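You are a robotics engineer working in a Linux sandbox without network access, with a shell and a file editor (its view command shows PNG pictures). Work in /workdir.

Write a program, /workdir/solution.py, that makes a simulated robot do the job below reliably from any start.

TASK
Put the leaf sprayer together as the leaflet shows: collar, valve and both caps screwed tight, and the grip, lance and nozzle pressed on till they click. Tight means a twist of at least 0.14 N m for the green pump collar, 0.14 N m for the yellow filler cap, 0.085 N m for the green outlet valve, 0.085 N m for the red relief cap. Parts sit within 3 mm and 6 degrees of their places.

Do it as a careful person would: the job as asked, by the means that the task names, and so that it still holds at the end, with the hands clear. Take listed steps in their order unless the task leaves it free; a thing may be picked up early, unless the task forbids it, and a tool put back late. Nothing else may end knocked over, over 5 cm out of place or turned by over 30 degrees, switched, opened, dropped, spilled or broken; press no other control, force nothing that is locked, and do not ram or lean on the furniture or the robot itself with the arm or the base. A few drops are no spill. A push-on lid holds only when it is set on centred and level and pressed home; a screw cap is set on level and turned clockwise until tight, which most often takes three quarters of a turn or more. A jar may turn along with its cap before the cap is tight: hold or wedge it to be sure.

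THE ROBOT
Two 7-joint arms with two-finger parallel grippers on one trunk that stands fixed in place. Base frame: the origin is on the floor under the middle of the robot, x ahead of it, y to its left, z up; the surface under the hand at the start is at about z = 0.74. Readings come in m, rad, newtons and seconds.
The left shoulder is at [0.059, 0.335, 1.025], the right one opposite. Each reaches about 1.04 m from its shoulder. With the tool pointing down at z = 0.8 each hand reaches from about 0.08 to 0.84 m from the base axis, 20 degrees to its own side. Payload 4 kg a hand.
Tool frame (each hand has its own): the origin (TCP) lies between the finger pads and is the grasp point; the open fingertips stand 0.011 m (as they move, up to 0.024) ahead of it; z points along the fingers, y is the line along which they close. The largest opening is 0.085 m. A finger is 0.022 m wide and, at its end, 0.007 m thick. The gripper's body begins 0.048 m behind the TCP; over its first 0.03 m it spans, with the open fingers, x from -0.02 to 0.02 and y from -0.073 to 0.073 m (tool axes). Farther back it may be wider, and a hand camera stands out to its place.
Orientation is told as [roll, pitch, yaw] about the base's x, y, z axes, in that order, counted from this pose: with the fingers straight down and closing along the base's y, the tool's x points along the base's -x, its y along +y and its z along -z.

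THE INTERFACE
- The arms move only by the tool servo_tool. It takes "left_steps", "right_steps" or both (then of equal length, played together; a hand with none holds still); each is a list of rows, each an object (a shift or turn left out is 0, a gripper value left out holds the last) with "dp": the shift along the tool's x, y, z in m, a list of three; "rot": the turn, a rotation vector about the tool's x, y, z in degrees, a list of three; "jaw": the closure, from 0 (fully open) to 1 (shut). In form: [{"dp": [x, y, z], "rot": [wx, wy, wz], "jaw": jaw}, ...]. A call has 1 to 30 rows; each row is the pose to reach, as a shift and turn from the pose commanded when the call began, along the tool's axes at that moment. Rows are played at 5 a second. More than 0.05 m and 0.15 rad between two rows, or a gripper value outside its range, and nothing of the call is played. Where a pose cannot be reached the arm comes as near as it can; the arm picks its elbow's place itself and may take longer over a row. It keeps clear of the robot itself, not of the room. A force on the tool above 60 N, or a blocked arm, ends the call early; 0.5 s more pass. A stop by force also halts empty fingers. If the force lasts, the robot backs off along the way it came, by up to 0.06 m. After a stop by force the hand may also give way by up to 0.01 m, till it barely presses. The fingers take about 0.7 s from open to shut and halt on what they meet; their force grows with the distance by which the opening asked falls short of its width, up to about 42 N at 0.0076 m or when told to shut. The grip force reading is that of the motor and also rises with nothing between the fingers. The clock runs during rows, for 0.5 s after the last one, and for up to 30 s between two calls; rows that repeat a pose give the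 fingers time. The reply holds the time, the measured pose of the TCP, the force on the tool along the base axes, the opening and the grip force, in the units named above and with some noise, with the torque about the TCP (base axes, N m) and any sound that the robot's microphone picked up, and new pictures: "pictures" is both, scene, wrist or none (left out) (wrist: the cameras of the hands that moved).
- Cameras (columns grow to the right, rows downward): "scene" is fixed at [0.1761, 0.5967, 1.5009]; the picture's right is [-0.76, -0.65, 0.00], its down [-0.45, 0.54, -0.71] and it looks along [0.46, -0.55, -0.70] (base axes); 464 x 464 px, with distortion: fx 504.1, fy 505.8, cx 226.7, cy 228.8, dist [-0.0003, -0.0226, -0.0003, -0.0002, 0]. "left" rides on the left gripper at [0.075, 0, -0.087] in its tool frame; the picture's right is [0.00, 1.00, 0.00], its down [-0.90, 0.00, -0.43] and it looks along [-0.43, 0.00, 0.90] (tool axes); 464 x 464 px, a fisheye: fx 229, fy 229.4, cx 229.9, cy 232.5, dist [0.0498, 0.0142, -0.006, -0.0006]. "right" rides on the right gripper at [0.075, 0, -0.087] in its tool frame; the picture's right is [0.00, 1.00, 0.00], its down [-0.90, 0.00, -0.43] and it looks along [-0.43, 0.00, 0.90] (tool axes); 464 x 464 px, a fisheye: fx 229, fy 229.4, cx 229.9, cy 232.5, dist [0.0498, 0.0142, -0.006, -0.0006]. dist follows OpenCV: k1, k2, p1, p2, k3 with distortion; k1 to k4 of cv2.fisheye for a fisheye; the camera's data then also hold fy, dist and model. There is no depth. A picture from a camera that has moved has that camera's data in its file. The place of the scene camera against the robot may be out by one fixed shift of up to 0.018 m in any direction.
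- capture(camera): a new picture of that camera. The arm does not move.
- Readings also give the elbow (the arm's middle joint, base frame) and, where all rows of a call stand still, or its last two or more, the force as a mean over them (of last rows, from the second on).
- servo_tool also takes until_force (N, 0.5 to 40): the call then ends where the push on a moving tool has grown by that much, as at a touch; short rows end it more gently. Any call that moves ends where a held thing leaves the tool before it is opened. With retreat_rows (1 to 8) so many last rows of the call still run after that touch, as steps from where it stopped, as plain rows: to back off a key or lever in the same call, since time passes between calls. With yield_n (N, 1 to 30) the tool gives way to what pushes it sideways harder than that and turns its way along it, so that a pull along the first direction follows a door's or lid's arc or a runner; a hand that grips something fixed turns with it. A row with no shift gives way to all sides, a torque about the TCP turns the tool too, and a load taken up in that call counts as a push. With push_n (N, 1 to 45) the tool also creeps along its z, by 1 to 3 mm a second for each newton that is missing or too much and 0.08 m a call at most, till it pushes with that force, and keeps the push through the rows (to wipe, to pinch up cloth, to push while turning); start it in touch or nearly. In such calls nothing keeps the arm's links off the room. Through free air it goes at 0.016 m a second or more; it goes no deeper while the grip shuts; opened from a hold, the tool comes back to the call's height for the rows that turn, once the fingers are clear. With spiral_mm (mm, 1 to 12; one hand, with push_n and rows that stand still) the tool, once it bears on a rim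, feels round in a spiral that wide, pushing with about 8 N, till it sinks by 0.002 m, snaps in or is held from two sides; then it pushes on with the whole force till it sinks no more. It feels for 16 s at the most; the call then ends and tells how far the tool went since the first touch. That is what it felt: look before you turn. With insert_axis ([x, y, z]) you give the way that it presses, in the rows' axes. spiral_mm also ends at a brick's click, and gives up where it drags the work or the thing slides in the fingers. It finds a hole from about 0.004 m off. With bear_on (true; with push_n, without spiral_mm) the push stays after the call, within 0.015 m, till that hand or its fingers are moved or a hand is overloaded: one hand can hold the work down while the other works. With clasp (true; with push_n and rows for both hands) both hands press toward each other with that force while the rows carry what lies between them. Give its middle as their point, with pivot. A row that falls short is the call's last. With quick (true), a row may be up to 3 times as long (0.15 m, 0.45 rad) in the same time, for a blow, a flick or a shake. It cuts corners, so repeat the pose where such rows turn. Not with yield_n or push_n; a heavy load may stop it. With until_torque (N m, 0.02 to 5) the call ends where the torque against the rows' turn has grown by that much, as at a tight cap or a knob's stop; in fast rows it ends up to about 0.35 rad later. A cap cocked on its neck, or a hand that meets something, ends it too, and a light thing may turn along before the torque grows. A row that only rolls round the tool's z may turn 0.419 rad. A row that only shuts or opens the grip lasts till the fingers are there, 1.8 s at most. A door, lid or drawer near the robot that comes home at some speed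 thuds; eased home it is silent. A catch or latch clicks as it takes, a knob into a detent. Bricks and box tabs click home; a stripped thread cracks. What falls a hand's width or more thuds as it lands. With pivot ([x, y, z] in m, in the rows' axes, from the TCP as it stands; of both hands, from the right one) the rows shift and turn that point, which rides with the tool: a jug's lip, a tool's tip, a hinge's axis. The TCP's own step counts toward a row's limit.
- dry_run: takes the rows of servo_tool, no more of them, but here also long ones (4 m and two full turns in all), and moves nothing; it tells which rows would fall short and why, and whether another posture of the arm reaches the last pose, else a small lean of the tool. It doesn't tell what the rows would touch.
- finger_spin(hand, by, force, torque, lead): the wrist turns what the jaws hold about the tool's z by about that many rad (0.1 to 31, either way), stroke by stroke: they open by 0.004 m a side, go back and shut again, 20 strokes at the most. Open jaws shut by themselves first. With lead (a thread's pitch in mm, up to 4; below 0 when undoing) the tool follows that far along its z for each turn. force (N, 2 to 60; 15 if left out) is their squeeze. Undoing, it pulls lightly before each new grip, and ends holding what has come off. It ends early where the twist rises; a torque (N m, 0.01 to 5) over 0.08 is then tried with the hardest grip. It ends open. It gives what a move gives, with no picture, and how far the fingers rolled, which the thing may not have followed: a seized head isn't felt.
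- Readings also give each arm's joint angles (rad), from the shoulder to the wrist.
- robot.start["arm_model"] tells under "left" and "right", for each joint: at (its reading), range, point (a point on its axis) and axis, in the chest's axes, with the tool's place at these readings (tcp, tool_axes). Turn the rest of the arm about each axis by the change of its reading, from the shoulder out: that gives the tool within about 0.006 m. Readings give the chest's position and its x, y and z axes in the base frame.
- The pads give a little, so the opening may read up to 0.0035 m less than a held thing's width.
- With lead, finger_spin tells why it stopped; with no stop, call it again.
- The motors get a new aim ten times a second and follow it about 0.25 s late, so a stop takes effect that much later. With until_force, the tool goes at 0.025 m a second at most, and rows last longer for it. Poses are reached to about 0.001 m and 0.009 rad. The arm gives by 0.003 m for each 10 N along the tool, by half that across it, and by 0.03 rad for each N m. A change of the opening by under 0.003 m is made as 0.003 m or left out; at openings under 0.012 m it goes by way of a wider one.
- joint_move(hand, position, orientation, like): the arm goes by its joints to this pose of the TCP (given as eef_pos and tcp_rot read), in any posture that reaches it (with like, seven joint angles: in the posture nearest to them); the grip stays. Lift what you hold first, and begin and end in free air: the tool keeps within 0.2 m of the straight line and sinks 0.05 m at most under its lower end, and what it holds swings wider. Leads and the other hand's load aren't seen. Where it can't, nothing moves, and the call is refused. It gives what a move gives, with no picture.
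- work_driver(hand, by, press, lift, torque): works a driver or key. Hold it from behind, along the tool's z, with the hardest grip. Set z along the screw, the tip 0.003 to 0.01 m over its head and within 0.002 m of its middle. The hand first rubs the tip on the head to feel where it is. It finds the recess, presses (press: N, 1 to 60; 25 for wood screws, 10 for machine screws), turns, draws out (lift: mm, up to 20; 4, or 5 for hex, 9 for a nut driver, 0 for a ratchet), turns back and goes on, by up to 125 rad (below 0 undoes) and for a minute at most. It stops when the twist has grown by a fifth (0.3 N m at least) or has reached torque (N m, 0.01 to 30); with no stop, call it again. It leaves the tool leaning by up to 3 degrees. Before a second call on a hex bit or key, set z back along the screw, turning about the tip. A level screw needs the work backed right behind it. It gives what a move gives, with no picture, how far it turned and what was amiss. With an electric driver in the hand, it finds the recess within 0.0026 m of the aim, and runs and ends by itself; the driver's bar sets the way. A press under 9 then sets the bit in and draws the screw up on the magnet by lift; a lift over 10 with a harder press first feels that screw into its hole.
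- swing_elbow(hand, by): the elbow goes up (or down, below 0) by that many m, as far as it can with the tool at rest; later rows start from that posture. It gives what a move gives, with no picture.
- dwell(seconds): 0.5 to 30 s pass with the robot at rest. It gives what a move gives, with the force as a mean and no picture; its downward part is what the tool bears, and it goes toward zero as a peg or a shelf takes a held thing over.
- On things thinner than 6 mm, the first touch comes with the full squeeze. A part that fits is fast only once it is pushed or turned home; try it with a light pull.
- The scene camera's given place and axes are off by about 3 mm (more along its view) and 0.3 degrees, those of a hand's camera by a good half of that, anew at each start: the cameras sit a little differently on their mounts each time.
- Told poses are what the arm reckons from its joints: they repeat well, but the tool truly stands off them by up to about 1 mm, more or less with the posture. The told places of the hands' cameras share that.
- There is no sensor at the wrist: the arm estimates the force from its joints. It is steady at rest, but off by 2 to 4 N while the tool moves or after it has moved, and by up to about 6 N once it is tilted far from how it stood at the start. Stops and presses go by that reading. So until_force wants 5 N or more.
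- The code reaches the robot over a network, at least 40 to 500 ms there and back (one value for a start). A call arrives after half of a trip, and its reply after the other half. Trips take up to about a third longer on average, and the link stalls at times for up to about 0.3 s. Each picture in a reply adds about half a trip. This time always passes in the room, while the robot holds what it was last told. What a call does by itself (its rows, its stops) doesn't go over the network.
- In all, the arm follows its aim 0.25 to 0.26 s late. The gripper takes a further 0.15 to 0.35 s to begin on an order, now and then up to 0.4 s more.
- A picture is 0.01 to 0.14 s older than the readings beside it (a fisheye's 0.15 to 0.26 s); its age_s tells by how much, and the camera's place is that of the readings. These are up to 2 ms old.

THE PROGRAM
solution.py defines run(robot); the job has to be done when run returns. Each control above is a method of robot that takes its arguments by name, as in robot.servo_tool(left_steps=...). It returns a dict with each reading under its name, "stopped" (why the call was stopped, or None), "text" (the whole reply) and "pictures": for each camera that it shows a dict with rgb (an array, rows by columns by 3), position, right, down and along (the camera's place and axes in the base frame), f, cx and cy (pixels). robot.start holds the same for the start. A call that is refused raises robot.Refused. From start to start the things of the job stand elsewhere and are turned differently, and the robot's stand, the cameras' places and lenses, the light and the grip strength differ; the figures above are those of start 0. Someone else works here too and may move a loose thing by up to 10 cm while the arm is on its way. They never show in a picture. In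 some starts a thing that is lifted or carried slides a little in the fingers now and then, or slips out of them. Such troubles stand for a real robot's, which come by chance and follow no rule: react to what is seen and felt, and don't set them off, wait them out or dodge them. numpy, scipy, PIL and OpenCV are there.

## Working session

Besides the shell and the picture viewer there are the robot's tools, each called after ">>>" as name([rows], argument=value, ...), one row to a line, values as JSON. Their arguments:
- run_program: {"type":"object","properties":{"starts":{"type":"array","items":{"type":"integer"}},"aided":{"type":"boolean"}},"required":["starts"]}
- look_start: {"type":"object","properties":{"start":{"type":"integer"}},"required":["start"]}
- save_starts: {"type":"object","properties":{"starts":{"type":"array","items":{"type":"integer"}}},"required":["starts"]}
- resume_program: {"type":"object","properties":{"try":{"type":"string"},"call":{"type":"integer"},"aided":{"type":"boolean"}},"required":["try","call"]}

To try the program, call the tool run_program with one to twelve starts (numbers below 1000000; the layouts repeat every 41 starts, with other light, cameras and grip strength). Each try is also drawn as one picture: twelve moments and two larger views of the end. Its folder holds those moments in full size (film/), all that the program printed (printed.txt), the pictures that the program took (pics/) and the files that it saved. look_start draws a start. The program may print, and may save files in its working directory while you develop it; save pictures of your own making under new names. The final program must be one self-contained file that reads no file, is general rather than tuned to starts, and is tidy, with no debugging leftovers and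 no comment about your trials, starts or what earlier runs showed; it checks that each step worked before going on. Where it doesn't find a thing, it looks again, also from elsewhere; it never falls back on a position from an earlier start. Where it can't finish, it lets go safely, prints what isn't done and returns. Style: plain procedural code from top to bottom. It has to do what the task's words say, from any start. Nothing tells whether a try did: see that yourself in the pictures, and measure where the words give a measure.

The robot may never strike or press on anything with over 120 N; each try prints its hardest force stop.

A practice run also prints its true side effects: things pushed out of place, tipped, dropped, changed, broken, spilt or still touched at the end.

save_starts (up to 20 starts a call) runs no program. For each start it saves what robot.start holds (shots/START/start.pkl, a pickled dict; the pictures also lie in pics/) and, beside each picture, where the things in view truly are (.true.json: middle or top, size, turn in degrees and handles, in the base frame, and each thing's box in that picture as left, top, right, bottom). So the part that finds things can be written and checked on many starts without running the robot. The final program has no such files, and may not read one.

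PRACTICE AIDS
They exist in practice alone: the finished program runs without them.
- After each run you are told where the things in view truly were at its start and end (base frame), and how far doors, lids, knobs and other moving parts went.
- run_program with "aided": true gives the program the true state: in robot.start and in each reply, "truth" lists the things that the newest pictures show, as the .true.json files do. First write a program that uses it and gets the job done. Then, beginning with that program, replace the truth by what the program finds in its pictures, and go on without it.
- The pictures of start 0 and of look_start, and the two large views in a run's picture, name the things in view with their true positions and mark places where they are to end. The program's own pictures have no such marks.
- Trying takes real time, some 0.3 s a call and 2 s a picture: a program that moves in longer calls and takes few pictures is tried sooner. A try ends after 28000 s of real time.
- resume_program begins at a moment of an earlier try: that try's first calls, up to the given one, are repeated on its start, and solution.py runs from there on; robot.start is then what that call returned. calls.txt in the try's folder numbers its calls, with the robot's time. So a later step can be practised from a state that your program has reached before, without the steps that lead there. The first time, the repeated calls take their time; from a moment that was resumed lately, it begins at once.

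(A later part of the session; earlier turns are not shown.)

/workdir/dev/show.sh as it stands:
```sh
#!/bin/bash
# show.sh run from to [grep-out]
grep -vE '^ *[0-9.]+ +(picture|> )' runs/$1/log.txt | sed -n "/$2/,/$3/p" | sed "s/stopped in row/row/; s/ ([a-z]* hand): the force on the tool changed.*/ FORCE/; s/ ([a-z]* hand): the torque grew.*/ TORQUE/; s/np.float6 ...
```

```bash
cd /workdir && dev/show.sh 018_start0 'MOUNT lance' 'END' | cut -c1-170 | grep -v 'travel\|track_tank' | head -90
```

```text
 306.2 === MOUNT lance call 154
 306.2 plan_move left slant 24 lean 24 w 32
 311.2 #155 r 16 p [191.9 -479.6 250.6] sl 0 yaw -159.8 F [-3.2 2.1 -2.2] Tz 0.24 w 30.4 
 314.8 #156 l 13 p [-197.9 278.6 137. ] sl 24 yaw -136.2 F [1.3 1. -0.9] Tz -0.19 w 31.6 
 314.8 look_closely True sup 0.73 err [0.4 1.3 0.1] tilt 0/0
 318.7 #158 l 11 uf7 p [-178.3 277.6 98.7] sl 24 yaw -135.9 F [0.7 1.7 0.7] Tz -0.01 w 31.6 
 320.4 #159 l 1 p [-178.4 277.8 98.8] sl 24 yaw -135.9 F [0.7 1.7 0.8] Tz 0.00 w 16.0 
 322.1 #160 l 4 p [-178.4 277.8 133.3] sl 24 yaw -135.9 F [1.8 -0.6 0.1] Tz -0.17 w 16.0 
 326.3 #161 l 16 p [27.8 2. 273.6] sl 24 yaw -147.7 F [2.4 -0.2 -0.3] Tz -0.22 w 16.0 
 326.3 look_in_hand sup 0.43 moved [0. -0.4 0. ] [0.2 -0.2 0.1] err [0.7 1. 0.1] tilt 0/0 | before err [0.3 0.6 0.1] tilt 0/0
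 330.7 #163 l 14 uf7 p [27.7 2. 246.2] sl 24 yaw -147.6 F [1.3 2.1 2.6] Tz -0.06 w 16.0 
 330.7 lower z 148.0
 330.7 TRUE seat [0.3 0.1 147.9] tilt 0 yaw -102
 333.3 #165 l 6 p [27.4 1.5 245.9] sl 25 yaw -147.7 F [1.8 1.4 10.6] Tz -0.07 w 16.0 
 335.5 #166 l 6 p [27.8 1.5 244.6] sl 25 yaw -147.7 F [0. 0.5 19.1] Tz -0.08 w 16.0 HEARD snap 
 337.4 #167 l 5 p [27.6 2.5 245.1] sl 24 yaw -147.9 F [0. -0.4 -1.2] Tz -0.09 w 16.0 
 337.4 press True
 337.4 TRUE seat [0.3 0.1 146.9] tilt 0 yaw -102
 339.5 #169 l 1 p [27.5 2.3 245. ] sl 24 yaw -147.8 F [0.8 0.1 -2.2] Tz -0.10 w 23.6 
 341.2 #170 l 4 p [9.8 6.7 286.5] sl 24 yaw -147.8 F [0.8 -0.3 -1.3] Tz -0.25 w 23.6 
 341.2 look_at_seat (array([36. , 0. , 144.5]), (0.1), (180.0)) sup 0.64 TRUE seat [0.3 0.1 146.9] tilt 0 yaw -102
 341.2 === MOUNT filter call 171
 341.2 plan_move left slant 24 lean 24 w 32
 346.1 #172 l 12 p [-23.8 -248. 66.3] sl 24 yaw -159.1 F [0.2 0.2 -0.3] Tz -0.07 w 31.6 
 346.1 look_closely True sup 0.95 err [1.1 0.7 0.5] tilt 0/0
 350.3 #174 l 12 uf7 p [-5.9 -254.7 25.3] sl 24 yaw -159.1 F [-0.3 1.6 -0.6] Tz 0.09 w 31.6 
 351.9 #175 l 1 p [-6.1 -254.3 25.2] sl 24 yaw -159.1 F [0.1 1.5 -1.6] Tz -0.14 w 15.6 
 353.7 #176 l 4 p [-6.5 -254.1 60.8] sl 24 yaw -159.1 F [1. -0.5 -1.3] Tz -0.29 w 15.6 
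 358.1 #177 l 16 p [28.9 -2.8 285.9] sl 24 yaw -118.3 F [2.7 1.1 -1.1] Tz -0.37 w 15.6 
 358.1 look_in_hand sup 0.50 moved [-0.3 -0.4 -0. ] [-0. -0. -0.] err [0.7 1.4 -1.2] tilt 0/1 | before err [0.8 0.9 -1.1] tilt 0/1
 363.1 #179 l 16 uf7 p [28.4 -2. 258.1] sl 24 yaw -118.2 F [0.2 1.8 -0.5] Tz -0.18 w 15.6 STOP row 16 FORCE
 363.1 lower z 223.7
 363.1 TRUE seat [0.3 0.1 224.9] tilt 0 yaw 138
 365.2 #181 l 1 p [28.6 -3. 258.3] sl 24 yaw -118.3 F [1.1 1.4 -0.4] Tz -0.10 w 23.6 
 366.8 #182 l 4 p [10.9 -7.4 300. ] sl 24 yaw -118.3 F [1.4 -0.6 -1.5] Tz -0.12 w 23.2 
 366.8 look_at_seat (array([36.2, 0.2, 222.6]), (0.2), (180.0)) sup 0.93 TRUE seat [0.3 0.1 224.9] tilt 0 yaw 137
 366.8 === MOUNT nozzle call 183
 366.8 plan_move right slant 16 lean 16 w 40 cpu 1.0
 373.9 #184 l 22 p [-571.4 334.4 251.9] sl 0 yaw -90.1 F [-1.2 -1. -2.5] Tz -0.15 w 23.2 
 378.2 #185 r 16 p [126.1 -210.2 80.7] sl 16 yaw -75.3 F [-2.9 0.9 -1.2] Tz -0.02 w 40.4 
 378.2 look_closely True sup 0.81 err [-0.2 -0.5 -0.4] tilt 0/0 yaw 179/-90
 381.8 #187 r 10 uf7 p [134.6 -198.1 39.9] sl 16 yaw -75.8 F [-1.8 0.9 -0.6] Tz 0.16 w 40.4 
 383.4 #188 r 1 p [134.7 -198.3 39.9] sl 16 yaw -75.8 F [-1.9 0.9 -0.6] Tz 0.16 w 23.6 
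 385.1 #189 r 4 p [134.6 -198.7 75.5] sl 16 yaw -75.8 F [-2. 2.3 -1.9] Tz -0.23 w 23.6 
 389.3 #190 r 15 p [30.5 -1.9 298.4] sl 16 yaw -118.1 F [-3.3 1.1 -1.8] Tz 0.31 w 23.6 
 389.3 look_in_hand sup 0.54 moved [-0.4 0.3 -0. ] [0. -0.1 -0.4] err [-0.5 -0.4 -0.3] tilt 0/0 yaw 137/-132 | before err [-0. -0.3 -0.2] tilt 0/0 yaw 137/-132
 393.5 #192 r 13 uf7 p [30.7 -1.3 270.6] sl 16 yaw -119.1 F [-2.4 -1.3 -1. ] Tz 0.20 w 23.6 STOP row 13 FORCE
 393.5 lower z 231.4
 393.5 TRUE seat [-6.1 -0.4 231.4] tilt 1 yaw -133
 396.4 #194 r 7 p [31.1 -1.4 269.2] sl 16 yaw -119.1 F [-2.4 -0.1 13.1] Tz 0.27 w 23.6 
 398.5 #195 r 6 p [30.6 -1.8 264.2] sl 16 yaw -119.1 F [-0.3 -0.8 15.2] Tz 0.17 w 23.6 HEARD snap 
 400.2 #196 r 4 p [30.9 -1.6 264.4] sl 16 yaw -119.1 F [-1.6 1.5 -1.7] Tz 0.22 w 23.6 
 400.2 press True
 400.2 TRUE seat [-6.1 -0.4 225.4] tilt 1 yaw -133
 402.2 #198 r 1 p [30.6 -1.1 265. ] sl 16 yaw -119.1 F [-1.9 1.1 -1.7] Tz 0.21 w 31.6 
 403.9 #199 r 4 p [18.3 -4.7 308.3] sl 16 yaw -119.1 F [-1.2 1.6 -2. ] Tz 0.27 w 31.6 
 403.9 look_at_seat (array([35.8, -0.1, 224.6]), (0.6), (-179.8)) sup 0.79 TRUE seat [-6.1 -0.4 225.4] tilt 0 yaw -133
 405.8 #201 l 2 p [-574.4 330.8 251.1] sl 0 yaw -90.1 F [-2.6 -1. -1. ] Tz -0.01 w 23.2 
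 409.8 #202 r 15 p [199.2 -479.1 251.8] sl 0 yaw -89.9 F [-0.4 1.2 -0.1] Tz 0.08 w 31.6 
 409.8 END real 1124 cpu 55
```

```bash
cd /workdir && for s in 2 5 7 8 12 3 4; do echo == $s; dev/show.sh 018_start$s 'MOUNT dip' 'END' | grep -E 'MOUNT|lower z|TRUE seat|HEARD|TROUBLE|press|plan_move|look_in_hand' | sed 's/^ *[0-9.]* //; s/| before.*//; s/ p \[[^]]*\]//; s/array//' | cut -c1-125 | head -44; done
```

```text
== 2
=== MOUNT dip tube call 38
plan_move right slant 16 lean 16 w 35
look_in_hand sup 0.47 moved [-1.5 0.4 -0. ] [-0.2 -0.2 0.1] err [-0.2 0.6 -0.7] tilt 0/0 
lower z 15.6
TRUE seat [0. -0.5 15.4] tilt 0 yaw -59
look_at_seat (([35.9, 0.3, 14.6]), (0.4), (180.0)) sup 0.74 TRUE seat [0. -0.5 15.4] tilt 0 yaw -59
=== MOUNT valve call 52
plan_move left slant 17 lean 90 w 37
look_in_hand sup 0.55 moved [-2.1 -0.1 -0. ] [-0. 0.1 0.5] err [-3.2 -0.1 -1.6] tilt 1/1 
lower z 119.6
TRUE seat [3. -0.5 120.9] tilt 0 yaw 64
look_at_seat None sup 0.33 TRUE seat [2. -1.5 105.9] tilt 0 yaw 72
=== MOUNT lance call 228
plan_move left slant 16 lean 16 w 32
look_in_hand sup 0.46 moved [-0.8 0.3 -0. ] [-0. -0.1 -0. ] err [-0.2 -0.2 -0.1] tilt 0/0 
lower z 146.8
TRUE seat [-0.1 -0.1 147.9] tilt 0 yaw -143
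#239 l 5 sl 17 yaw -123.0 F [-0.4 2.6 22.6] Tz 0.23 w 14.7 HEARD snap 
press True
TRUE seat [-0.1 -0.1 146.9] tilt 0 yaw -143
look_at_seat (([36. , -0.1, 141.5]), (0.4), (-180.0)) sup 0.58 TRUE seat [-0.1 -0.1 146.9] tilt 0 yaw -143
=== MOUNT filter call 244
plan_move left slant 16 lean 16 w 32
look_in_hand sup 0.45 moved [-0.7 0.2 -0. ] [-0. -0. -0.] err [-0.8 -0.4 -0.3] tilt 0/1 
lower z 224.5
TRUE seat [-0.1 -0.1 224.9] tilt 1 yaw 3
look_at_seat (([36.1, -0.4, 222.6]), (0.5), (-180.0)) sup 0.93 TRUE seat [-0.1 -0.1 224.9] tilt 0 yaw 3
=== MOUNT nozzle call 256
plan_move right slant 22 lean 68 w 40 cpu 1.1
TROUBLE in take the nozzle lies otherwise than it seemed
=== MOUNT nozzle call 259
plan_move right slant 22 lean 68 w 40
look_in_hand sup 0.59 moved [0.5 0. 0. ] [-0. -0. 1.] err [0.2 1.2 0.4] tilt 1/1 yaw 146/-125 
lower z 230.8
TRUE seat [-6.9 -0.6 230.4] tilt 1 yaw -122
#270 r 6 sl 68 yaw -16.7 F [2.4 1.2 17.2] Tz 0.13 w 23.0 HEARD snap 
press True
TRUE seat [-6.9 -0.6 225.4] tilt 1 yaw -122
look_at_seat (([36. , 0.2, 223.5]), (0.9), (178.5)) sup 0.80 TRUE seat [-6.9 -0.6 225.4] tilt 1 yaw -122
== 5
=== MOUNT dip tube call 30
plan_move right slant 8 lean 8 w 35
look_in_hand sup 0.31 moved [0.1 -0.3 0. ] [-0. 0.2 -0. ] err [-0.2 0.2 -1.1] tilt 0/0 
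lower z 15.6
TRUE seat [0. -0.5 16.4] tilt 0 yaw -19
look_at_seat (([35.7, 0.1, 15.5]), (0.2), (180.0)) sup 0.45 TRUE seat [0. -0.5 15.4] tilt 0 yaw -22
=== MOUNT valve call 43
plan_move right slant 5 lean 90 w 37
look_in_hand sup 0.58 moved [-0.4 -0.1 -0. ] [-0. 0.3 0.2] err [-2.2 -1.1 -1. ] tilt 0/1 
lower z 105.0
TRUE seat [2. 1.5 105.9] tilt 0 yaw 120
look_at_seat (([36.5, -0.3, 106.1]), (1.8), (179.9)) sup 0.82 TRUE seat [2. 1.5 105.9] tilt 0 yaw 120
=== MOUNT lance call 124
plan_move left slant 16 lean 16 w 32
look_in_hand sup 0.56 moved [-1. -0. -0.] [-0. -0.1 -0. ] err [-0.2 -0.1 -1.5] tilt 0/0 
lower z 146.8
TRUE seat [0.2 -1. 147.9] tilt 0 yaw -133
#136 l 6 sl 17 yaw -117.7 F [-0.1 -1. 18.9] Tz -0.03 w 15.2 HEARD snap 
press True
TRUE seat [0.9 0.2 146.9] tilt 0 yaw -137
look_at_seat (([36.1, 0.1, 141.1]), (0.4), (180.0)) sup 0.51 TRUE seat [-0.1 -0.1 146.9] tilt 0 yaw -137
=== MOUNT filter call 141
plan_move left slant 16 lean 16 w 32
look_in_hand sup 0.56 moved [0.1 0.2 0. ] [0. 0. 0.] err [0.4 -0.9 0.2] tilt 0/1 
lower z 225.0
TRUE seat [-0.1 -0.1 224.9] tilt 1 yaw 128
look_at_seat (([35.9, -0.1, 224.5]), (0.2), (-180.0)) sup 0.94 TRUE seat [-0.1 -0.1 224.9] tilt 0 yaw 128
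=== MOUNT nozzle call 153
plan_move right slant 0 lean 90 w 40 cpu 1.1
look_in_hand sup 0.45 moved [0.3 -0.2 0. ] [-0. -0.1 -0.1] err [-0.2 -1. 0.3] tilt 0/0 yaw 166/-106 
lower z 244.2
TRUE seat [-7.6 1.2 242.4] tilt 1 yaw -107
#166 r 9 sl 90 yaw -2.1 F [4.8 -1.6 15.8] Tz 0.22 w 23.2 HEARD snap 
press True
TRUE seat [-6.4 0.4 224.4] tilt 1 yaw -107
look_at_seat None sup 0.25 TRUE seat [-6.2 -0.5 225.4] tilt 1 yaw -107
== 7
=== MOUNT dip tube call 37
plan_move right slant 16 lean 16 w 35
look_in_hand sup 0.38 moved [0.8 -0.6 0. ] [0.1 0.3 0. ] err [0.2 0.4 -0.6] tilt 0/0 
lower z 15.5
TRUE seat [0. 0.5 15.4] tilt 0 yaw -40
look_at_seat (([36.1, -0.3, 14.8]), (0.3), (-180.0)) sup 0.50 TRUE seat [0. 0.5 15.4] tilt 0 yaw -40
=== MOUNT valve call 51
plan_move right slant 50 lean 45 w 37
look_in_hand sup 0.62 moved [0.2 -0.6 0. ] [1.2 0.6 1.2] err [2.5 -1.2 1.6] tilt 2/3 
lower z 108.7
TRUE seat [-2. 1.5 105.9] tilt 0 yaw -125
look_at_seat (([36.4, 0.1, 108.6]), (1.3), (180.0)) sup 0.81 TRUE seat [-2. 1.5 105.9] tilt 0 yaw -125
=== MOUNT lance call 197
plan_move left slant 24 lean 24 w 32
look_in_hand sup 0.39 moved [0.5 0.1 0. ] [0.2 -0.3 0.1] err [0.5 0.3 0.8] tilt 0/0 
lower z 148.5
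TRUE seat [0.1 0.8 147.9] tilt 0 yaw -90
#209 l 6 sl 25 yaw -135.4 F [-3.3 -0.9 16.8] Tz 0.04 w 15.9 HEARD snap 
press True
TRUE seat [0.1 -0.2 146.9] tilt 0 yaw -90
look_at_seat (([36. , -0. , 143.7]), (0.1), (180.0)) sup 0.65 TRUE seat [0.1 -0.2 146.9] tilt 0 yaw -90
=== MOUNT filter call 214
plan_move left slant 24 lean 24 w 32
look_in_hand sup 0.59 moved [0.3 0.3 0. ] [-0. -0.1 -0. ] err [0.9 -0.7 -0.3] tilt 0/1 
lower z 225.8
TRUE seat [0.1 -0.2 224.9] tilt 1 yaw -121
look_at_seat (([36.2, -0.1, 224.7]), (0.1), (180.0)) sup 0.93 TRUE seat [0.1 -0.2 224.9] tilt 0 yaw -121
=== MOUNT nozzle call 226
plan_move right slant 18 lean 80 w 33 cpu 1.1
look_in_hand sup 0.53 moved [0.5 0. 0. ] [-0. -0. 0.3] err [0.4 -0.6 -1.7] tilt 0/1 yaw 178/-91 
lower z 243.4
TRUE seat [-8. 2.5 243.4] tilt 2 yaw -91
press False
TRUE seat [-7.2 9.5 235.4] tilt 40 yaw -73
look_at_seat None sup 0.21 TRUE seat [-10.3 11.4 233.4] tilt 53 yaw -67
== 8
=== MOUNT dip tube call 30
plan_move right slant 0 lean 0 w 35
look_in_hand sup 0.43 moved [-0.2 0.1 -0. ] [-0.1 0. 0. ] err [0.7 -0.2 -0.3] tilt 0/0 
lower z 15.5
TRUE seat [0. 0.5 15.4] tilt 0 yaw -58
look_at_seat (([36. , -0.4, 15.4]), (0.4), (180.0)) sup 0.42 TRUE seat [0. 0.5 15.4] tilt 0 yaw -58
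=== MOUNT valve call 44
plan_move right slant 16 lean 90 w 37
look_in_hand sup 0.56 moved [-0. 0.1 0. ] [0. 0. -0.2] err [3. 0.5 0.8] tilt 0/2 
lower z 107.3
TRUE seat [-2. 1.5 106.9] tilt 0 yaw -104
look_at_seat (([36.2, 0.3, 106.8]), (1.2), (-179.9)) sup 0.70 TRUE seat [-3. 0.5 105.9] tilt 0 yaw -104
=== MOUNT lance call 124
plan_move left slant 16 lean 16 w 32
look_in_hand sup 0.61 moved [0.5 -0.1 0. ] [0.1 -0.1 -0. ] err [-0.2 -0.8 -1.4] tilt 0/0 
lower z 148.8
TRUE seat [0.2 0.2 147.9] tilt 1 yaw 177
#136 l 6 sl 16 yaw 100.2 F [-2.2 0.3 24.5] Tz -0.08 w 14.8 HEARD snap 
press True
TRUE seat [0.2 0.2 146.9] tilt 0 yaw 169
look_at_seat (([36.3, -0.1, 144.9]), (0.4), (180.0)) sup 0.72 TRUE seat [0.2 0.2 146.9] tilt 0 yaw 169
=== MOUNT filter call 141
plan_move left slant 16 lean 16 w 32
look_in_hand sup 0.40 moved [0.1 -0.1 0. ] [0. -0. -0.] err [0.7 -0. -1.8] tilt 0/1 
lower z 224.0
TRUE seat [-0.7 -0.2 224.9] tilt 0 yaw -153
look_at_seat (([36. , 0.1, 223.8]), (0.1), (180.0)) sup 0.92 TRUE seat [-0.7 -0.2 224.9] tilt 0 yaw -152
=== MOUNT nozzle call 153
plan_move right slant 17 lean 90 w 40 cpu 1.1
look_in_hand sup 0.45 moved [-0.6 -0.2 -0. ] [0. -0.1 -0. ] err [-0.2 1.6 0.3] tilt 0/2 yaw 160/-112 
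lower z 230.7
TRUE seat [-7. -0. 230.4] tilt 2 yaw -112
#166 r 5 sl 90 yaw 177.5 F [4. 0.6 14.4] Tz 0.53 w 23.6 HEARD snap 
press True
TRUE seat [-7. -0. 225.4] tilt 2 yaw -112
look_at_seat (([36. , 0.1, 225. ]), (0.4), (172.2)) sup 0.62 TRUE seat [-7.4 0.5 225.4] tilt 1 yaw -112
== 12
=== MOUNT dip tube call 30
plan_move right slant 8 lean 8 w 35
look_in_hand sup 0.37 moved [0. 0.2 -0. ] [0. 0.2 0. ] err [-0.3 -1.2 -1. ] tilt 0/0 
lower z 15.4
TRUE seat [0. 0.5 15.4] tilt 0 yaw -37
look_at_seat (([35.8, 0. , 14.7]), (0.2), (-180.0)) sup 0.46 TRUE seat [0. 0.5 15.4] tilt 0 yaw -37
=== MOUNT valve call 44
plan_move right slant 16 lean 90 w 37
look_in_hand sup 0.60 moved [-1.2 0.3 -0. ] [0. 0. 0.] err [-1.3 -2.3 -0.8] tilt 0/1 
lower z 105.3
TRUE seat [2. 1.5 105.9] tilt 0 yaw 137
look_at_seat (([36.5, -0.3, 106.2]), (1.8), (179.9)) sup 0.81 TRUE seat [2. 1.5 105.9] tilt 0 yaw 137
=== MOUNT lance call 120
plan_move left slant 24 lean 24 w 32
look_in_hand sup 0.37 moved [-1.4 -0. -0. ] [0. -0.3 0. ] err [0.4 -0.2 -1.9] tilt 0/0 
lower z 145.9
TRUE seat [-0.4 -0.1 147.9] tilt 1 yaw -137
#132 l 6 sl 26 yaw -114.3 F [-0.6 0.2 21.2] Tz -0.04 w 14.7 HEARD snap 
press True
TRUE seat [-0.4 -0.1 146.9] tilt 0 yaw -137
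look_at_seat (([36.1, 0. , 142.2]), (0.1), (-180.0)) sup 0.70 TRUE seat [-0.4 -0.1 146.9] tilt 0 yaw -138
=== MOUNT filter call 137
plan_move left slant 24 lean 24 w 32 cpu 1.0
look_in_hand sup 0.55 moved [0.7 -0.2 0. ] [0. -0. 0.] err [0. 0.2 0.1] tilt 0/1 
lower z 224.9
TRUE seat [-0.4 -0.1 224.9] tilt 1 yaw 133
look_at_seat (([35.7, -0.1, 224.8]), (0.4), (180.0)) sup 0.92 TRUE seat [-0.4 -0.1 224.9] tilt 0 yaw 133
=== MOUNT nozzle call 149
plan_move right slant 16 lean 16 w 40 cpu 1.1
look_in_hand sup 0.62 moved [-0.3 0.4 -0. ] [0. -0.1 -0.2] err [-0.3 -1. -0.9] tilt 0/0 yaw 155/-115 
lower z 229.6
TRUE seat [-7.1 0.1 230.4] tilt 1 yaw -115
#161 r 5 sl 16 yaw -130.3 F [2.7 0.9 15.3] Tz -0.08 w 23.5 HEARD snap 
press True
TRUE seat [-7.1 0.1 224.4] tilt 1 yaw -115
look_at_seat (([35.7, -0.5, 223.6]), (0.6), (179.4)) sup 0.84 TRUE seat [-7.1 0.1 224.4] tilt 0 yaw -115
== 3
=== MOUNT dip tube call 32
plan_move right slant 16 lean 16 w 35
look_in_hand sup 0.41 moved [0.3 -0. 0. ] [0.1 -0.1 0. ] err [-0.3 -0.4 -0.9] tilt 0/0 
lower z 14.4
TRUE seat [0. 0.5 15.4] tilt 0 yaw -45
look_at_seat (([36.1, 0.1, 15.5]), (0.2), (-180.0)) sup 0.49 TRUE seat [0. -0.5 15.4] tilt 0 yaw -44
=== MOUNT valve call 46
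plan_move right slant 5 lean 90 w 37
look_in_hand sup 0.49 moved [-0.3 -0.1 -0. ] [-0. 0.3 0.1] err [2. -0.7 -0.5] tilt 0/1 
lower z 106.2
TRUE seat [-3. 0.5 105.9] tilt 0 yaw -103
look_at_seat (([36.3, 0.4, 106.4]), (1.3), (-179.9)) sup 0.76 TRUE seat [-3. 0.5 105.9] tilt 0 yaw -103
TROUBLE in tank_follows the tank is not where it was
=== MOUNT valve call 254
TROUBLE in tank_follows the tank is not where it was
=== MOUNT valve call 261
TROUBLE in tank_follows the tank is not where it was
=== MOUNT valve call 268
TROUBLE in tank_follows the tank is not where it was
=== MOUNT valve call 275
TROUBLE in tank_follows the tank is not where it was
=== MOUNT valve call 282
TROUBLE in tank_follows the tank is not where it was
== 4
=== MOUNT dip tube call 31
plan_move right slant 0 lean 0 w 35
look_in_hand sup 0.40 moved [-1. 0.2 -0. ] [-0. 0.1 -0. ] err [-1. -0.1 -1.2] tilt 0/0 
lower z 14.6
TRUE seat [1. 0.5 15.4] tilt 0 yaw -27
look_at_seat (([36. , -0.2, 14.1]), (0.2), (180.0)) sup 0.44 TRUE seat [1. 0.5 15.4] tilt 0 yaw -26
=== MOUNT valve call 45
plan_move right slant 5 lean 90 w 37
look_in_hand sup 0.55 moved [-0.9 0.2 -0. ] [0. 0. -0.3] err [-3. -0.6 0.2] tilt 0/1 
lower z 105.9
TRUE seat [2. 0.5 105.9] tilt 0 yaw 106
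look_at_seat (([36.4, -0.4, 106.3]), (1.8), (180.0)) sup 0.82 TRUE seat [2. 0.5 105.9] tilt 0 yaw 106
```

```bash
cd /workdir && dev/show.sh 018_start7 'MOUNT nozzle' 'END' | cut -c1-190 | head -24; grep picture runs/018_start7/log.txt | tail -4; dev/show.sh 018_start5 'MOUNT nozzle' 'END' | cut -c1-190 | sed -n '8,20p';  dev/show.sh 018_start2 'MOUNT valve' 'plan_stroke' | cut -c1-190 | sed -n '8,20p'
```

```text
 369.4 === MOUNT nozzle call 226
 369.4 plan_move right slant 18 lean 80 w 33 cpu 1.1
 375.9 #227 l 21 p [-242.8 585.9 253.9] sl 0 yaw -90.0 F [0.2 -1.1 0. ] Tz 0.03 w 24.0 
 379.1 #228 r 12 p [55.1 -475.3 65.9] sl 18 yaw -81.3 F [-0.1 -2.2 0.5] Tz 0.13 w 32.4 
 379.1 look_closely True sup 0.68 err [0.1 0.8 0.1] tilt 90/90 yaw -81/-80
 382.1 #230 r 10 uf7 p [60.6 -463. 22.4] sl 18 yaw -80.7 F [0.9 -2.2 0.4] Tz 0.15 w 32.4 
 383.6 #231 r 1 p [60.7 -462.9 22.6] sl 18 yaw -80.7 F [1.1 -2. 0.5] Tz 0.22 w 24.0 
 385.0 #232 r 4 p [60.4 -463.4 57.9] sl 18 yaw -80.7 F [1.3 -4.5 1. ] Tz 0.12 w 24.0 
 391.2 #233 r 26 p [36.2 -19.6 269. ] sl 80 yaw 179.3 F [2. -6.8 0.9] Tz 0.36 w 24.0 
 391.2 look_in_hand sup 0.53 moved [0.5 0. 0. ] [-0. -0. 0.3] err [0.4 -0.6 -1.7] tilt 0/1 yaw 178/-91 | before err [0.4 -0.5 -1.2] tilt 0/1 yaw 178/-91
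 391.2 track_tank True sup 0.73 at [701.3 -31.1 747.7] -1.8 err [0.4 2.4 -0.9] 0.2
 394.1 #235 r 13 uf7 p [35.6 -19.6 253. ] sl 80 yaw 179.4 F [3. -6.6 3.7] Tz 0.59 w 24.0 STOP row 10 FORCE
 394.1 lower z 243.4
 394.1 TRUE seat [-8. 2.5 243.4] tilt 2 yaw -91
 396.5 #237 r 7 p [35.2 -19.4 251.8] sl 80 yaw 179.4 F [4.6 -6.4 16.2] Tz 0.54 w 24.0 
 398.3 #238 r 6 p [33.8 -18.7 241.3] sl 80 yaw 179.4 F [6.3 -5.8 16.5] Tz 0.60 w 23.7 
 400.8 #239 r 9 p [33.5 -18.1 239.9] sl 81 yaw 179.4 F [8.7 -6.6 34.1] Tz 0.69 w 23.1 
 402.6 #240 r 6 p [34.5 -18.3 240.6] sl 81 yaw 179.5 F [3.7 -6.7 5.1] Tz 0.79 w 23.1 
 402.6 press False
 402.6 TRUE seat [-7.2 9.5 235.4] tilt 40 yaw -73
 404.2 #242 r 1 p [35.3 -18.9 239.5] sl 80 yaw 179.2 F [3.5 -7.2 3.5] Tz 0.52 w 31.2 
 405.6 #243 r 4 p [36.2 -64. 247.1] sl 80 yaw 179.1 F [3.3 -5.6 1.9] Tz 0.57 w 31.2 
 405.6 track_tank True sup 0.67 at [700. -33.2 748.1] -2.3 err [0.1 1.3 -0.5] -0.3
 405.6 look_at_seat None sup 0.21 TRUE seat [-10.3 11.4 233.4] tilt 53 yaw -67
 391.2 picture 76
 394.1 picture 77
 402.6 picture 78
 405.6 picture 79
 312.4 #159 r 4 p [64. -222.7 65.2] sl 1 yaw -23.1 F [0.8 -2.3 -0.9] Tz -0.10 w 23.2 
 318.3 #160 r 25 p [39.7 -17.3 266.8] sl 90 yaw -1.7 F [2.1 -1.7 -1.4] Tz 0.02 w 23.2 
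 321.6 #161 swing r 0 p [39.5 -17. 266.6] sl 90 yaw -1.7 F [1. -2.3 -1. ] Tz -0.08 w 23.2 
 321.6 look_in_hand sup 0.45 moved [0.3 -0.2 0. ] [-0. -0.1 -0.1] err [-0.2 -1. 0.3] tilt 0/0 yaw 166/-106 | before err [0. -1.1 -0. ] tilt 0/0 yaw 166/-106
 321.6 track_tank True sup 0.69 at [656.8 -31.2 748. ] -14.0 err [-0.3 1. -0.6] 0.0
 324.5 #163 r 14 uf7 p [40.2 -17. 249.8] sl 90 yaw -1.8 F [2.8 -2.9 0.6] Tz 0.20 w 23.2 STOP row 10 FORCE
 324.5 lower z 244.2
 324.5 TRUE seat [-7.6 1.2 242.4] tilt 1 yaw -107
 326.6 #165 r 7 p [40.7 -17.9 239.6] sl 90 yaw -1.9 F [3.3 -3.1 4.1] Tz 0.23 w 23.2 
 329.0 #166 r 9 p [40.5 -18.4 231.7] sl 90 yaw -2.1 F [4.8 -1.6 15.8] Tz 0.22 w 23.2 HEARD snap 
 330.4 #167 r 4 p [40.4 -17.5 231.6] sl 90 yaw -2.0 F [4.2 -3.8 1.3] Tz 0.32 w 23.2 
 330.4 press True
 330.4 TRUE seat [-6.4 0.4 224.4] tilt 1 yaw -107
 141.7 #58 l 4 p [-201.3 -210.3 55.8] sl 16 yaw 65.3 F [0.3 0. 1. ] Tz 0.19 w 20.5 
 148.6 #59 l 30 p [36.9 19.8 229.6] sl 90 yaw 177.8 F [-3.1 -2.5 3.4] Tz 0.75 w 20.5 
 149.7 #60 l 2 p [36.9 20.1 196.9] sl 90 yaw 177.9 F [-2.2 -1.6 3.2] Tz 0.77 w 20.5 
 152.7 #61 swing l 0 p [37. 20.2 197.3] sl 90 yaw 177.8 F [-2.7 -2.2 3.2] Tz 0.80 w 20.5 
 152.7 look_in_hand sup 0.55 moved [-2.1 -0.1 -0. ] [-0. 0.1 0.5] err [-3.2 -0.1 -1.6] tilt 1/1 | before err [-3.5 -0.1 0.5] tilt 0/1
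 152.7 track_tank False sup 0.00 at [660.3 50.9 748.7] 0.0 err [0.3 0.4 0.1] 0.0
 155.7 #63 l 13 uf7 p [37.1 20.2 180.6] sl 90 yaw 177.7 F [-2.2 -1.1 4. ] Tz 0.67 w 20.5 STOP row 10 FORCE
 155.7 lower z 119.6
 155.7 TRUE seat [3. -0.5 120.9] tilt 0 yaw 64
 157.5 #65 l 1 p [37.1 20.4 180.2] sl 90 yaw 177.7 F [-1. -1.9 3. ] Tz 0.31 w 28.5 
 159.0 #66 l 4 p [38.2 65.3 180.2] sl 90 yaw 177.7 F [-1.1 -2.1 2.4] Tz 0.56 w 28.5 
 159.0 track_tank False sup 0.40 at [660.3 50.9 748.7] 0.0 err [0.3 0.4 0.1] 0.0
 159.0 look_at_seat None sup 0.33 TRUE seat [2. -1.5 105.9] tilt 0 yaw 72
```

```bash
cd /workdir && cat src/e_vision.py src/g_look.py
```

```text
# ---------------------------------------------------------------- seeing

def developed(hand, shot):
    """A picture from a hand camera, with what is needed to measure in it."""
    axes = np.array([shot["right"], shot["down"], shot["along"]], float)
    return SimpleNamespace(hand=hand, rgb=np.float32(shot["rgb"]), told=pose(np.multiply(shot["position"], 1000), axes.T),
                           focal=np.array([shot["f"], shot["fy"]]), centre=np.array([shot["cx"], shot["cy"]]),
                           lens=np.r_[shot["dist"][::-1], 1], hands=np.vstack([hand_solids(h) for h in HANDS]))


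def camera(picture):
    return picture.told @ state.mount[picture.hand]


def project(picture, points):
    p = carry(inverse(camera(picture)), points)
    off_axis = np.arctan2(np.hypot(p[..., 0], p[..., 1]), p[..., 2])[..., None]
    return picture.centre + picture.focal * unit(p[..., :2]) * off_axis * np.polyval(picture.lens, off_axis ** 2)


def sight(picture, pixel):
    """The direction in which the camera sees this pixel."""
    p, table = (pixel - picture.centre) / picture.focal, np.linspace(0, 1.5, 300)
    off_axis = np.interp(np.linalg.norm(p), table * np.polyval(picture.lens, table ** 2), table)
    return camera(picture)[:3, :3] @ np.r_[unit(p) * np.sin(off_axis), np.cos(off_axis)]


def in_frame(picture, pixels):
    inside = ((pixels > 3) & (pixels < np.array(picture.rgb.shape[1::-1]) - 4)).all(-1)
    return inside & (np.linalg.norm((pixels - picture.centre) / picture.focal, axis=-1) < 1.14)


def shades(picture, pixels):
    """The colours at a table of pixels, as shares of white."""
    rgb = cv2.remap(picture.rgb, np.float32(pixels), None, cv2.INTER_LINEAR, borderMode=cv2.BORDER_REPLICATE)
    return rgb / state.white[picture.hand]


def likeness(colour, rgb):
    """From 0 to 1: how well a table of shades matches the colour."""
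    h, s, v = cv2.split(cv2.cvtColor(np.float32(rgb), cv2.COLOR_RGB2HSV))
    return np.clip(0.5 + np.minimum.reduce(COLOURS[colour](np.where(h > 290, h - 360, h), s, v)), 0, 1)


def circle(frame, z, r, kind):
    """Points on a rim, their tangents and their kind."""
    a = np.linspace(0, 2 * np.pi, int(14 + 1.3 * r), endpoint=False)
    radial = np.c_[np.cos(a), np.sin(a), 0 * a]
    return carry(frame, r * radial + z * Z), np.cross(Z, radial) @ frame[:3, :3].T, np.full(len(a), kind, "U8")


@functools.lru_cache(None)
def drawing(name):
    """What the camera can make out of a thing: its rims, its turned pieces and its solids."""
    if name == "tank":
        r, rims, pieces = 9, [circle(pose((*neck, 0)), *bore, "hole") for neck, bore in BORES.items()], []
        for a, across, along in ((0, 60, 100), (90, 100, 60), (180, 60, 100), (270, 100, 60)):
            frame = turn(Z, a) @ pose((across - r, 0, TANK_HEIGHT - r)) @ turn(X, 90)
            pieces.append((frame, (r - along, along - r, r), "white"))
        solids = [box(-60, 60, r - 100, 100 - r, 0, TANK_HEIGHT - r), box(r - 60, 60 - r, -100, 100, 0, TANK_HEIGHT - r),
                  box(r - 60, 60 - r, r - 100, 100 - r, 0, TANK_HEIGHT)]
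        solids += [placed(frame, cylinder(r, *section[:2]))[0] for frame, section, _ in pieces]
        solids += [cylinder(NECKS[neck][-1][2], TANK_HEIGHT, bore[0], *neck) for neck, bore in BORES.items()]
        return rims, pieces, np.array(solids)
    pieces = turned_pieces(name)
    rims = [circle(frame, z, r, colour) for frame, s, colour in pieces for z, r in ((s[0], s[2]), (s[1], s[-1]))[len(s) - 3:]]
    rims += [circle(np.eye(4), z, r, "coral" if name == "seal" else "hole") for z, r in PARTS[name]["holes"]]
    return rims, pieces, part_solids(name)


def outline(name, eye):
    """The edges of a thing as seen from the eye, in its own frame: points, outward directions and kinds.

    The kind is the thing's colour (or "plain") on its silhouette, "hole" on the rim of a dark hole, else "inner".
    """
    if name == "ball":
        centre = height(name) / 2 * Z
        facing = pose(centre, Rotation.align_vectors([eye - centre], [Z])[0].as_matrix())
        points, _, kinds = circle(facing, 0, height(name) / 2, "blue")
        return points, unit(points - centre), kinds
    rims, pieces, solids = drawing(name)
    curves = list(rims)
    for frame, s, colour in pieces:
        e, z = carry(inverse(frame), eye), np.linspace(s[0], s[1], int((s[1] - s[0]) / 3.5) + 3)[1:-1, None]
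        slope = (s[-1] - s[2]) / (s[1] - s[0])
        cosine = (s[2] + slope * (e[2] - s[0])) / (np.hypot(e[0], e[1]) + 1e-9)
        for side in (1, -1) if abs(cosine) < 1 else ():
            a = np.arctan2(e[1], e[0]) + side * np.arccos(cosine)
            radial = np.array([np.cos(a), np.sin(a), 0])
            curves.append((carry(frame, (s[2] + slope * (z - s[0])) * radial + z * Z),
                           np.tile(frame[:3, :3] @ (Z + slope * radial), (len(z), 1)), np.full(len(z), colour, "U8")))
    points, tangents, kinds = map(np.concatenate, zip(*curves))
    view = unit(points - eye)
    outward = unit(np.cross(tangents, view))
    plus, minus = (hidden(solids, eye, eye + 3 * (points + side * outward - eye)) for side in (0.8, -0.8))
    hole = kinds == "hole"
    flip = np.where(hole, (outward * np.cross(tangents, Z)).sum(1) < 0, plus & ~minus)
    outward[flip] *= -1
    kinds[(plus == minus) & ~hole] = "inner"
    keep = ~hidden(solids, eye, points - 0.5 * view, -0.25) & ((name != "tank") | (kinds != "inner"))
    return points[keep], outward[keep], kinds[keep]


def in_view(things, T, picture, blockers):
    """The edge points of the things (names and poses in the frame T) that the picture should show.

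    Gives the points in that frame, their pixels, their outward directions in the picture, their kinds,
    and the share of all edge points that they make up.
    """
    eye, found, count = camera(picture)[:3, 3], [], 0
    for name, P in things.items():
        points, outward, kinds = outline(name, carry(inverse(T @ P), eye))
        points, outward, count = carry(P, points), outward @ P[:3, :3].T, count + len(points)
        for neighbour, Q in things.items():
            if neighbour != name and neighbour not in ("seal", "ball"):
                keep = ~hidden(placed(Q, drawing(neighbour)[2]), carry(inverse(T), eye), points, -0.3)
                points, outward, kinds = points[keep], outward[keep], kinds[keep]
        found.append((points, outward, kinds))
    points, outward, kinds = map(np.concatenate, zip(*found))
    world = carry(T, points)
    pixels = project(picture, world)
    normals = unit(project(picture, carry(T, points + outward)) - pixels)
    keep = in_frame(picture, pixels) & ~hidden(picture.hands, eye, world, 1.2) & ~hidden(blockers, eye, world)
    return points[keep], pixels[keep], normals[keep], kinds[keep], keep.sum() / max(count, 1)


def across_edges(picture, pixels, normals, kinds, offsets):
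    """Along lines across the edges: the shades, and their likeness to each edge's own colour."""
    rgb = shades(picture, pixels[:, None] + normals[:, None] * offsets[:, None])
    own = np.zeros(rgb.shape[:2])
    for colour in set(kinds) & set(COLOURS):
        own[kinds == colour] = likeness(colour, rgb[kinds == colour])
    return rgb, own


def matches(things, T, picture, blockers, reach):
    """Pairs the edge points with edges in the picture within about reach pixels, and weighs each pair."""
    points, pixels, normals, kinds, _ = in_view(things, T, picture, blockers)
    if not len(points):
        return points, pixels, normals, kinds, np.zeros(0)
    offsets = np.arange(-1.5 * reach - 2, 1.5 * reach + 2.1, 0.5)
    rgb, own = across_edges(picture, pixels, normals, kinds, offsets)
    slope = 2 * ndimage.gaussian_filter1d(rgb, 1.1 + reach / 12, axis=1, order=1)
    light = slope.mean(2)
    strength = np.sqrt(light ** 2 + 2 * ((slope - light[..., None]) ** 2).sum(2))
    coloured = np.isin(kinds, list(COLOURS))
    inside, outside = (own[:, np.clip(np.arange(len(offsets)) + by, 0, len(offsets) - 1)] for by in (-3, 4))
    gate = np.where(coloured[:, None], 0.12 + 0.88 * inside * (1 - 0.8 * outside), 0.5 if reach < 5 else 0.25)
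    gate[kinds == "hole"] = light[kinds == "hole"] > 0
    peak = (strength >= np.roll(strength, 1, 1)) & (strength > np.roll(strength, -1, 1))
    merit = peak * gate * np.tanh(strength / 0.09)
    best, row = (merit * np.exp(-(offsets / reach) ** 2))[:, 1:-1].argmax(1) + 1, np.arange(len(points))
    before, at, after = (strength[row, best + k] for k in (-1, 0, 1))
    found = offsets[best] + np.clip(0.25 * (before - after) / np.minimum(before - 2 * at + after, -1e-9), -0.25, 0.25)
    return points, pixels + normals * found[:, None], normals, kinds, merit[row, best]


def astray(picture, T, pair):
    """By how many pixels each edge point stands outside the edge that it was paired with."""
    points, pixels, normals = pair[:3]
    return ((project(picture, carry(T, points)) - pixels) * normals).sum(1)


def fit(things, T, pictures, blockers, slack, pivot=None, reaches=(9, 6, 3, 2, 1.5), calibrate=False):
    """Moves the frame T till the edges of the things lie on those in the pictures.

    slack: how far it may be off, in mm along and in degrees about the axes of the pose pivot.
    With calibrate, the place of the camera on its hand is put right too.
    """
    pivot = T if pivot is None else pivot
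    slack = np.r_[slack, 0.4, [1.5, 1.5, 1.5, 0.15, 0.15, 0.15] if calibrate else []]
    x, lever = np.zeros(len(slack)), inverse(pivot) @ T

    def moved(x):
        if calibrate:
            state.mount[pictures[0].hand] = nudged(np.eye(4), x[7:])
        return pivot @ nudged(np.eye(4), x[:6]) @ lever

    def misfit(x):
        T = moved(x)
        return np.concatenate([astray(picture, T, pair) + x[6] * (pair[3] != "hole") * (pair[3] != "inner")
                               for picture, pair in zip(pictures, pairs)])

    for reach in reaches:
        pairs = [matches(things, moved(x), picture, blockers, reach) for picture in pictures]
        weights, r, step = np.concatenate([pair[-1] for pair in pairs]), misfit(x), 0 * x
        J = np.array([(misfit(x + 0.02 * d) - r) / 0.02 for d in np.eye(len(x))]).T
        for spread in np.array([1, 0.7, 0.5, 0.35, 0.35, 0.35]) * reach:
            w = weights / (1 + ((r + J @ step) / spread) ** 2) * 1.5 / (1 + reach)
            prior = 1 / (slack ** 2 + (x + step) ** 2 / 6)
            step = np.linalg.solve(J.T * w @ J + np.diag(prior), -J.T * w @ r - prior * x)
        x = x + step
    return moved(x)


def overlap(name, T, picture, blockers):
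    """A rough measure, from 0 to 1, of how well a patch of the part's colour fills its silhouette."""
    _, pixels, normals, kinds, share = in_view({name: np.eye(4)}, T, picture, blockers)
    coloured = np.isin(kinds, list(COLOURS))
    if coloured.sum() < 6:
        return 0
    own = across_edges(picture, pixels, normals, kinds, np.array([-3.5, -1.5, 1.5, 3.5]))[1][coloured]
    return (own @ [0.5, 0.5, -0.5, -0.5]).mean() * share ** 0.3


def support(things, T, pictures, blockers):
    """From 0 to 1: how closely the edges of the things lie on edges of the right kind in the pictures."""
    votes = weights = 0
    for picture in pictures:
        pair = matches(things, T, picture, blockers, 2)
        kinds, nearness = pair[3], 200 / np.linalg.norm(camera(picture)[:3, 3] - T[:3, 3])
        vote = np.minimum(pair[4] * np.where(np.isin(kinds, ("plain", "inner")), 2, 1.2), 1)
        vote = vote / (1 + (astray(picture, T, pair) / 1.3) ** 4)
        weight = np.where(kinds == "inner", 0.3, 1) * nearness
        votes, weights = votes + weight @ np.where(kinds == "inner", 0.4 + 0.6 * vote, vote), weights + weight.sum()
    return votes / (weights + 3)


def share_shown(things, T, picture, blockers):
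    return in_view(things, T, picture, blockers)[-1]


# ---------------------------------------------------------------- looking round

def photograph(hand):
    return developed(hand, state.robot.capture(camera=hand)["pictures"][hand])


def view(target, distance, hands=HANDS, unlike=()):
    """Takes a hand to where it sees the target, if possible not as in the pictures unlike. Gives a list of pictures."""
    choice = viewpoint(np.array(target, float), distance, hands, [camera(p)[:3, 3] for p in unlike])
    if not choice:
        return []
    travel(*choice)
    return [photograph(choice[0])]


def carried():
    """The solids of what the hands hold."""
    return np.vstack([NOTHING] + [placed(measured(h) @ H, part_solids(name)) for h, (name, H) in state.held.items()])


def track_tank(pictures, guesses=()):
    """Updates the tank's pose from pictures that show it about where it was, or at one of the guesses. False if not."""
    fits = [fit(assembly(), T, pictures, carried(), [6, 6, 0.7, 0.1, 0.1, 4], reaches=(10, 6, 3, 2, 1.5))
            for T in (state.tank, *guesses)]
    score, T = max(((support(assembly(), T, pictures, carried()), T) for T in fits), key=lambda f: f[0])
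    if score > 0.45:
        state.tank = pose(T[:3, 3]) @ turn(Z, heading(T[:3, 0]))
    return score > 0.45


def find_tank(hands=HANDS):
    """Looks for the tank from high above, from one place after the other."""
    pictures = []
    for target in ((600, -50), (560, -200), (560, 150), (700, -100), (480, 0)):
        pictures += view((*target, BOARD_TOP + TANK_HEIGHT), 200, hands, pictures)
        T = search_tank(pictures) if pictures else None
        if T is not None:
            state.tank = T
            return
    raise Trouble("the tank is not to be seen")


def calibrate(hand):
    """Looks at the tank from three sides to learn the camera's white and its true place on the hand."""
    pictures = []
    for _ in range(3):
        pictures += view(carry(state.tank, 115 * Z), 55, [hand], pictures)
        if pictures and not track_tank(pictures[-1:]):
            raise Trouble("the tank is not where it was")
    if len(pictures) > 1:
        balance_white(pictures)
        state.tank = fit(assembly(), shifted(state.tank, (BOARD_TOP - state.tank[2, 3]) * Z), pictures, NOTHING,
                         [6, 6, 0.5, 0.05, 0.05, 4], reaches=(6, 4, 3, 2, 1.5, 1.5), calibrate=True)
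    return pictures


def survey():
    """Finds the tank, the board under it and the loose parts."""
    first = [developed(hand, state.reading["pictures"][hand]) for hand in HANDS]
    for picture in first:
        state.white[picture.hand] = np.float32([1.04, 1, 0.93]) * np.percentile(picture.rgb[..., 0], 97)
    state.tank = search_tank(first)
    if state.tank is None:
        find_tank()
    state.board = state.tank
    state.at_work = "left"
    for hand, side in (("right", -1), ("left", 1)):
        for attempt in range(3):
            try:
                state.album += calibrate(hand)
                break
            except Trouble:
                find_tank()
        if gap(state.board, state.tank)[0] < 12:
            state.board = state.tank
        for x, y in ((130, 90), (70, 330), (-130, 330), (-150, 90)):
            state.album += view(carry(state.board, (x, side * y, 0)), 210, [hand])
    search_parts(list(PARTS), state.album)


def search_round(name, near):
    """Looks for a part in ever wider circles round a place, and then over the whole table."""
    state.loose.pop(name, None)
    state.album = []
    places = [near] * 2 + [carry(state.board, (x, y, 0)) for x in (-150, 110, -300) for y in (-330, -110, 110, 330)]
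    for place in sorted(places, key=lambda p: np.linalg.norm(p - near)):
        state.album += view((*place[:2], floor_under(place)), 190, unlike=state.album[-1:] if place is near else ())
        if state.album:
            track_tank(state.album[-1:])
            search_parts([name], state.album[-3:])
        if name in state.loose:
            return
    raise Trouble("the %s is not to be seen" % name)


def look_closely(name, picture):
    """Measures a loose part anew in a picture from nearby. False if it is not about where it was."""
    T = state.loose[name]
    earlier = [p for p in best_views(name, T, state.album, 3)
               if support({name: np.eye(4)}, T, [p], screens(name)) > 0.4]
    state.album.append(picture)
    T = measure(name, T, [picture] + earlier)[1]
    T = fit({name: np.eye(4)}, T, [picture], screens(name), [1.5, 1.5, 0.1, 0.3, 0.3, 3], pose(middle(name, T)), (3, 2, 1.5))
    if support({name: np.eye(4)}, T, [picture], screens(name)) < 0.4:
        return False
    state.loose[name] = spun_like(name, T, state.loose[name])
    return True


def look_in_hand(hand, picture):
    """Measures how the part sits in the fingers; that it has slid far is believed only where it is plain to see."""
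    name, H = state.held[hand]
    tool, things = measured(hand), {name: np.eye(4)}
    contact = tool @ pose((tip(opening(hand)) - 6) * Z)
    swivel = 0.1 if name == "ball" else 1
    near = fit(things, tool @ H, [picture], NOTHING, [0.6, 0.5, 0.15, 0.3 * swivel, 0.6 * swivel, swivel], contact, (3, 2, 1.5))
    far = fit(things, tool @ H, [picture], NOTHING, [4, 1, 4, swivel, 9 * swivel, 6 * swivel], contact, (16, 12, 9, 6, 4, 3, 2, 1.5))
    slid = support(things, far, [picture], NOTHING) > max(support(things, near, [picture], NOTHING) + 0.2, 0.5)
    state.held[hand] = name, spun_like(name, inverse(tool) @ (far if slid else near), H)


def look_at_rod(pictures):
    """The plunger leans in the barrel till the collar is on: measures which way."""
    pictures = pictures + view(carry(state.tank @ on_neck("plunger", 160), 0 * Z), 55, [pictures[0].hand], pictures)
    things, foot = {"plunger": np.eye(4)}, state.tank @ on_neck("plunger", PARTS["plunger"]["rest"]) @ pose(5 * Z)
    blockers = placed(state.tank, tank_solids("plunger"))
    poses = [foot @ turn(Z, way) @ turn(Y, lean) @ pose(-5 * Z) for lean in (2.5, 5, 7) for way in range(0, 360, int(60 / lean))]
    poses = sorted(poses, key=lambda T: -support(things, T, pictures, blockers))[:4]
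    poses = [fit(things, T, pictures, blockers, [0.4, 0.4, 1, 2, 2, 0.1], foot, (3, 2, 1.5)) for T in poses]
    score, T = max(((support(things, T, pictures, blockers), T) for T in poses), key=lambda f: f[0])
    state.mounted["plunger"] = inverse(state.tank) @ T
    return score > 0.4


def look_at_seat(name, pictures):
    """Measures a part that should sit on its neck. Gives its pose in the tank's frame, or None if it is not there."""
    things, blockers = {name: np.eye(4)}, placed(state.tank, tank_solids(name))
    T = state.tank @ state.mounted[name]
    T = fit(things, T, pictures, blockers, [0.5, 0.5, 4, 1.5, 1.5, 10], T @ pose((PARTS[name]["mouth"] - PARTS[name]["rest"]) * Z))
    return inverse(state.tank) @ T if support(things, T, pictures, blockers) > 0.4 else None
```

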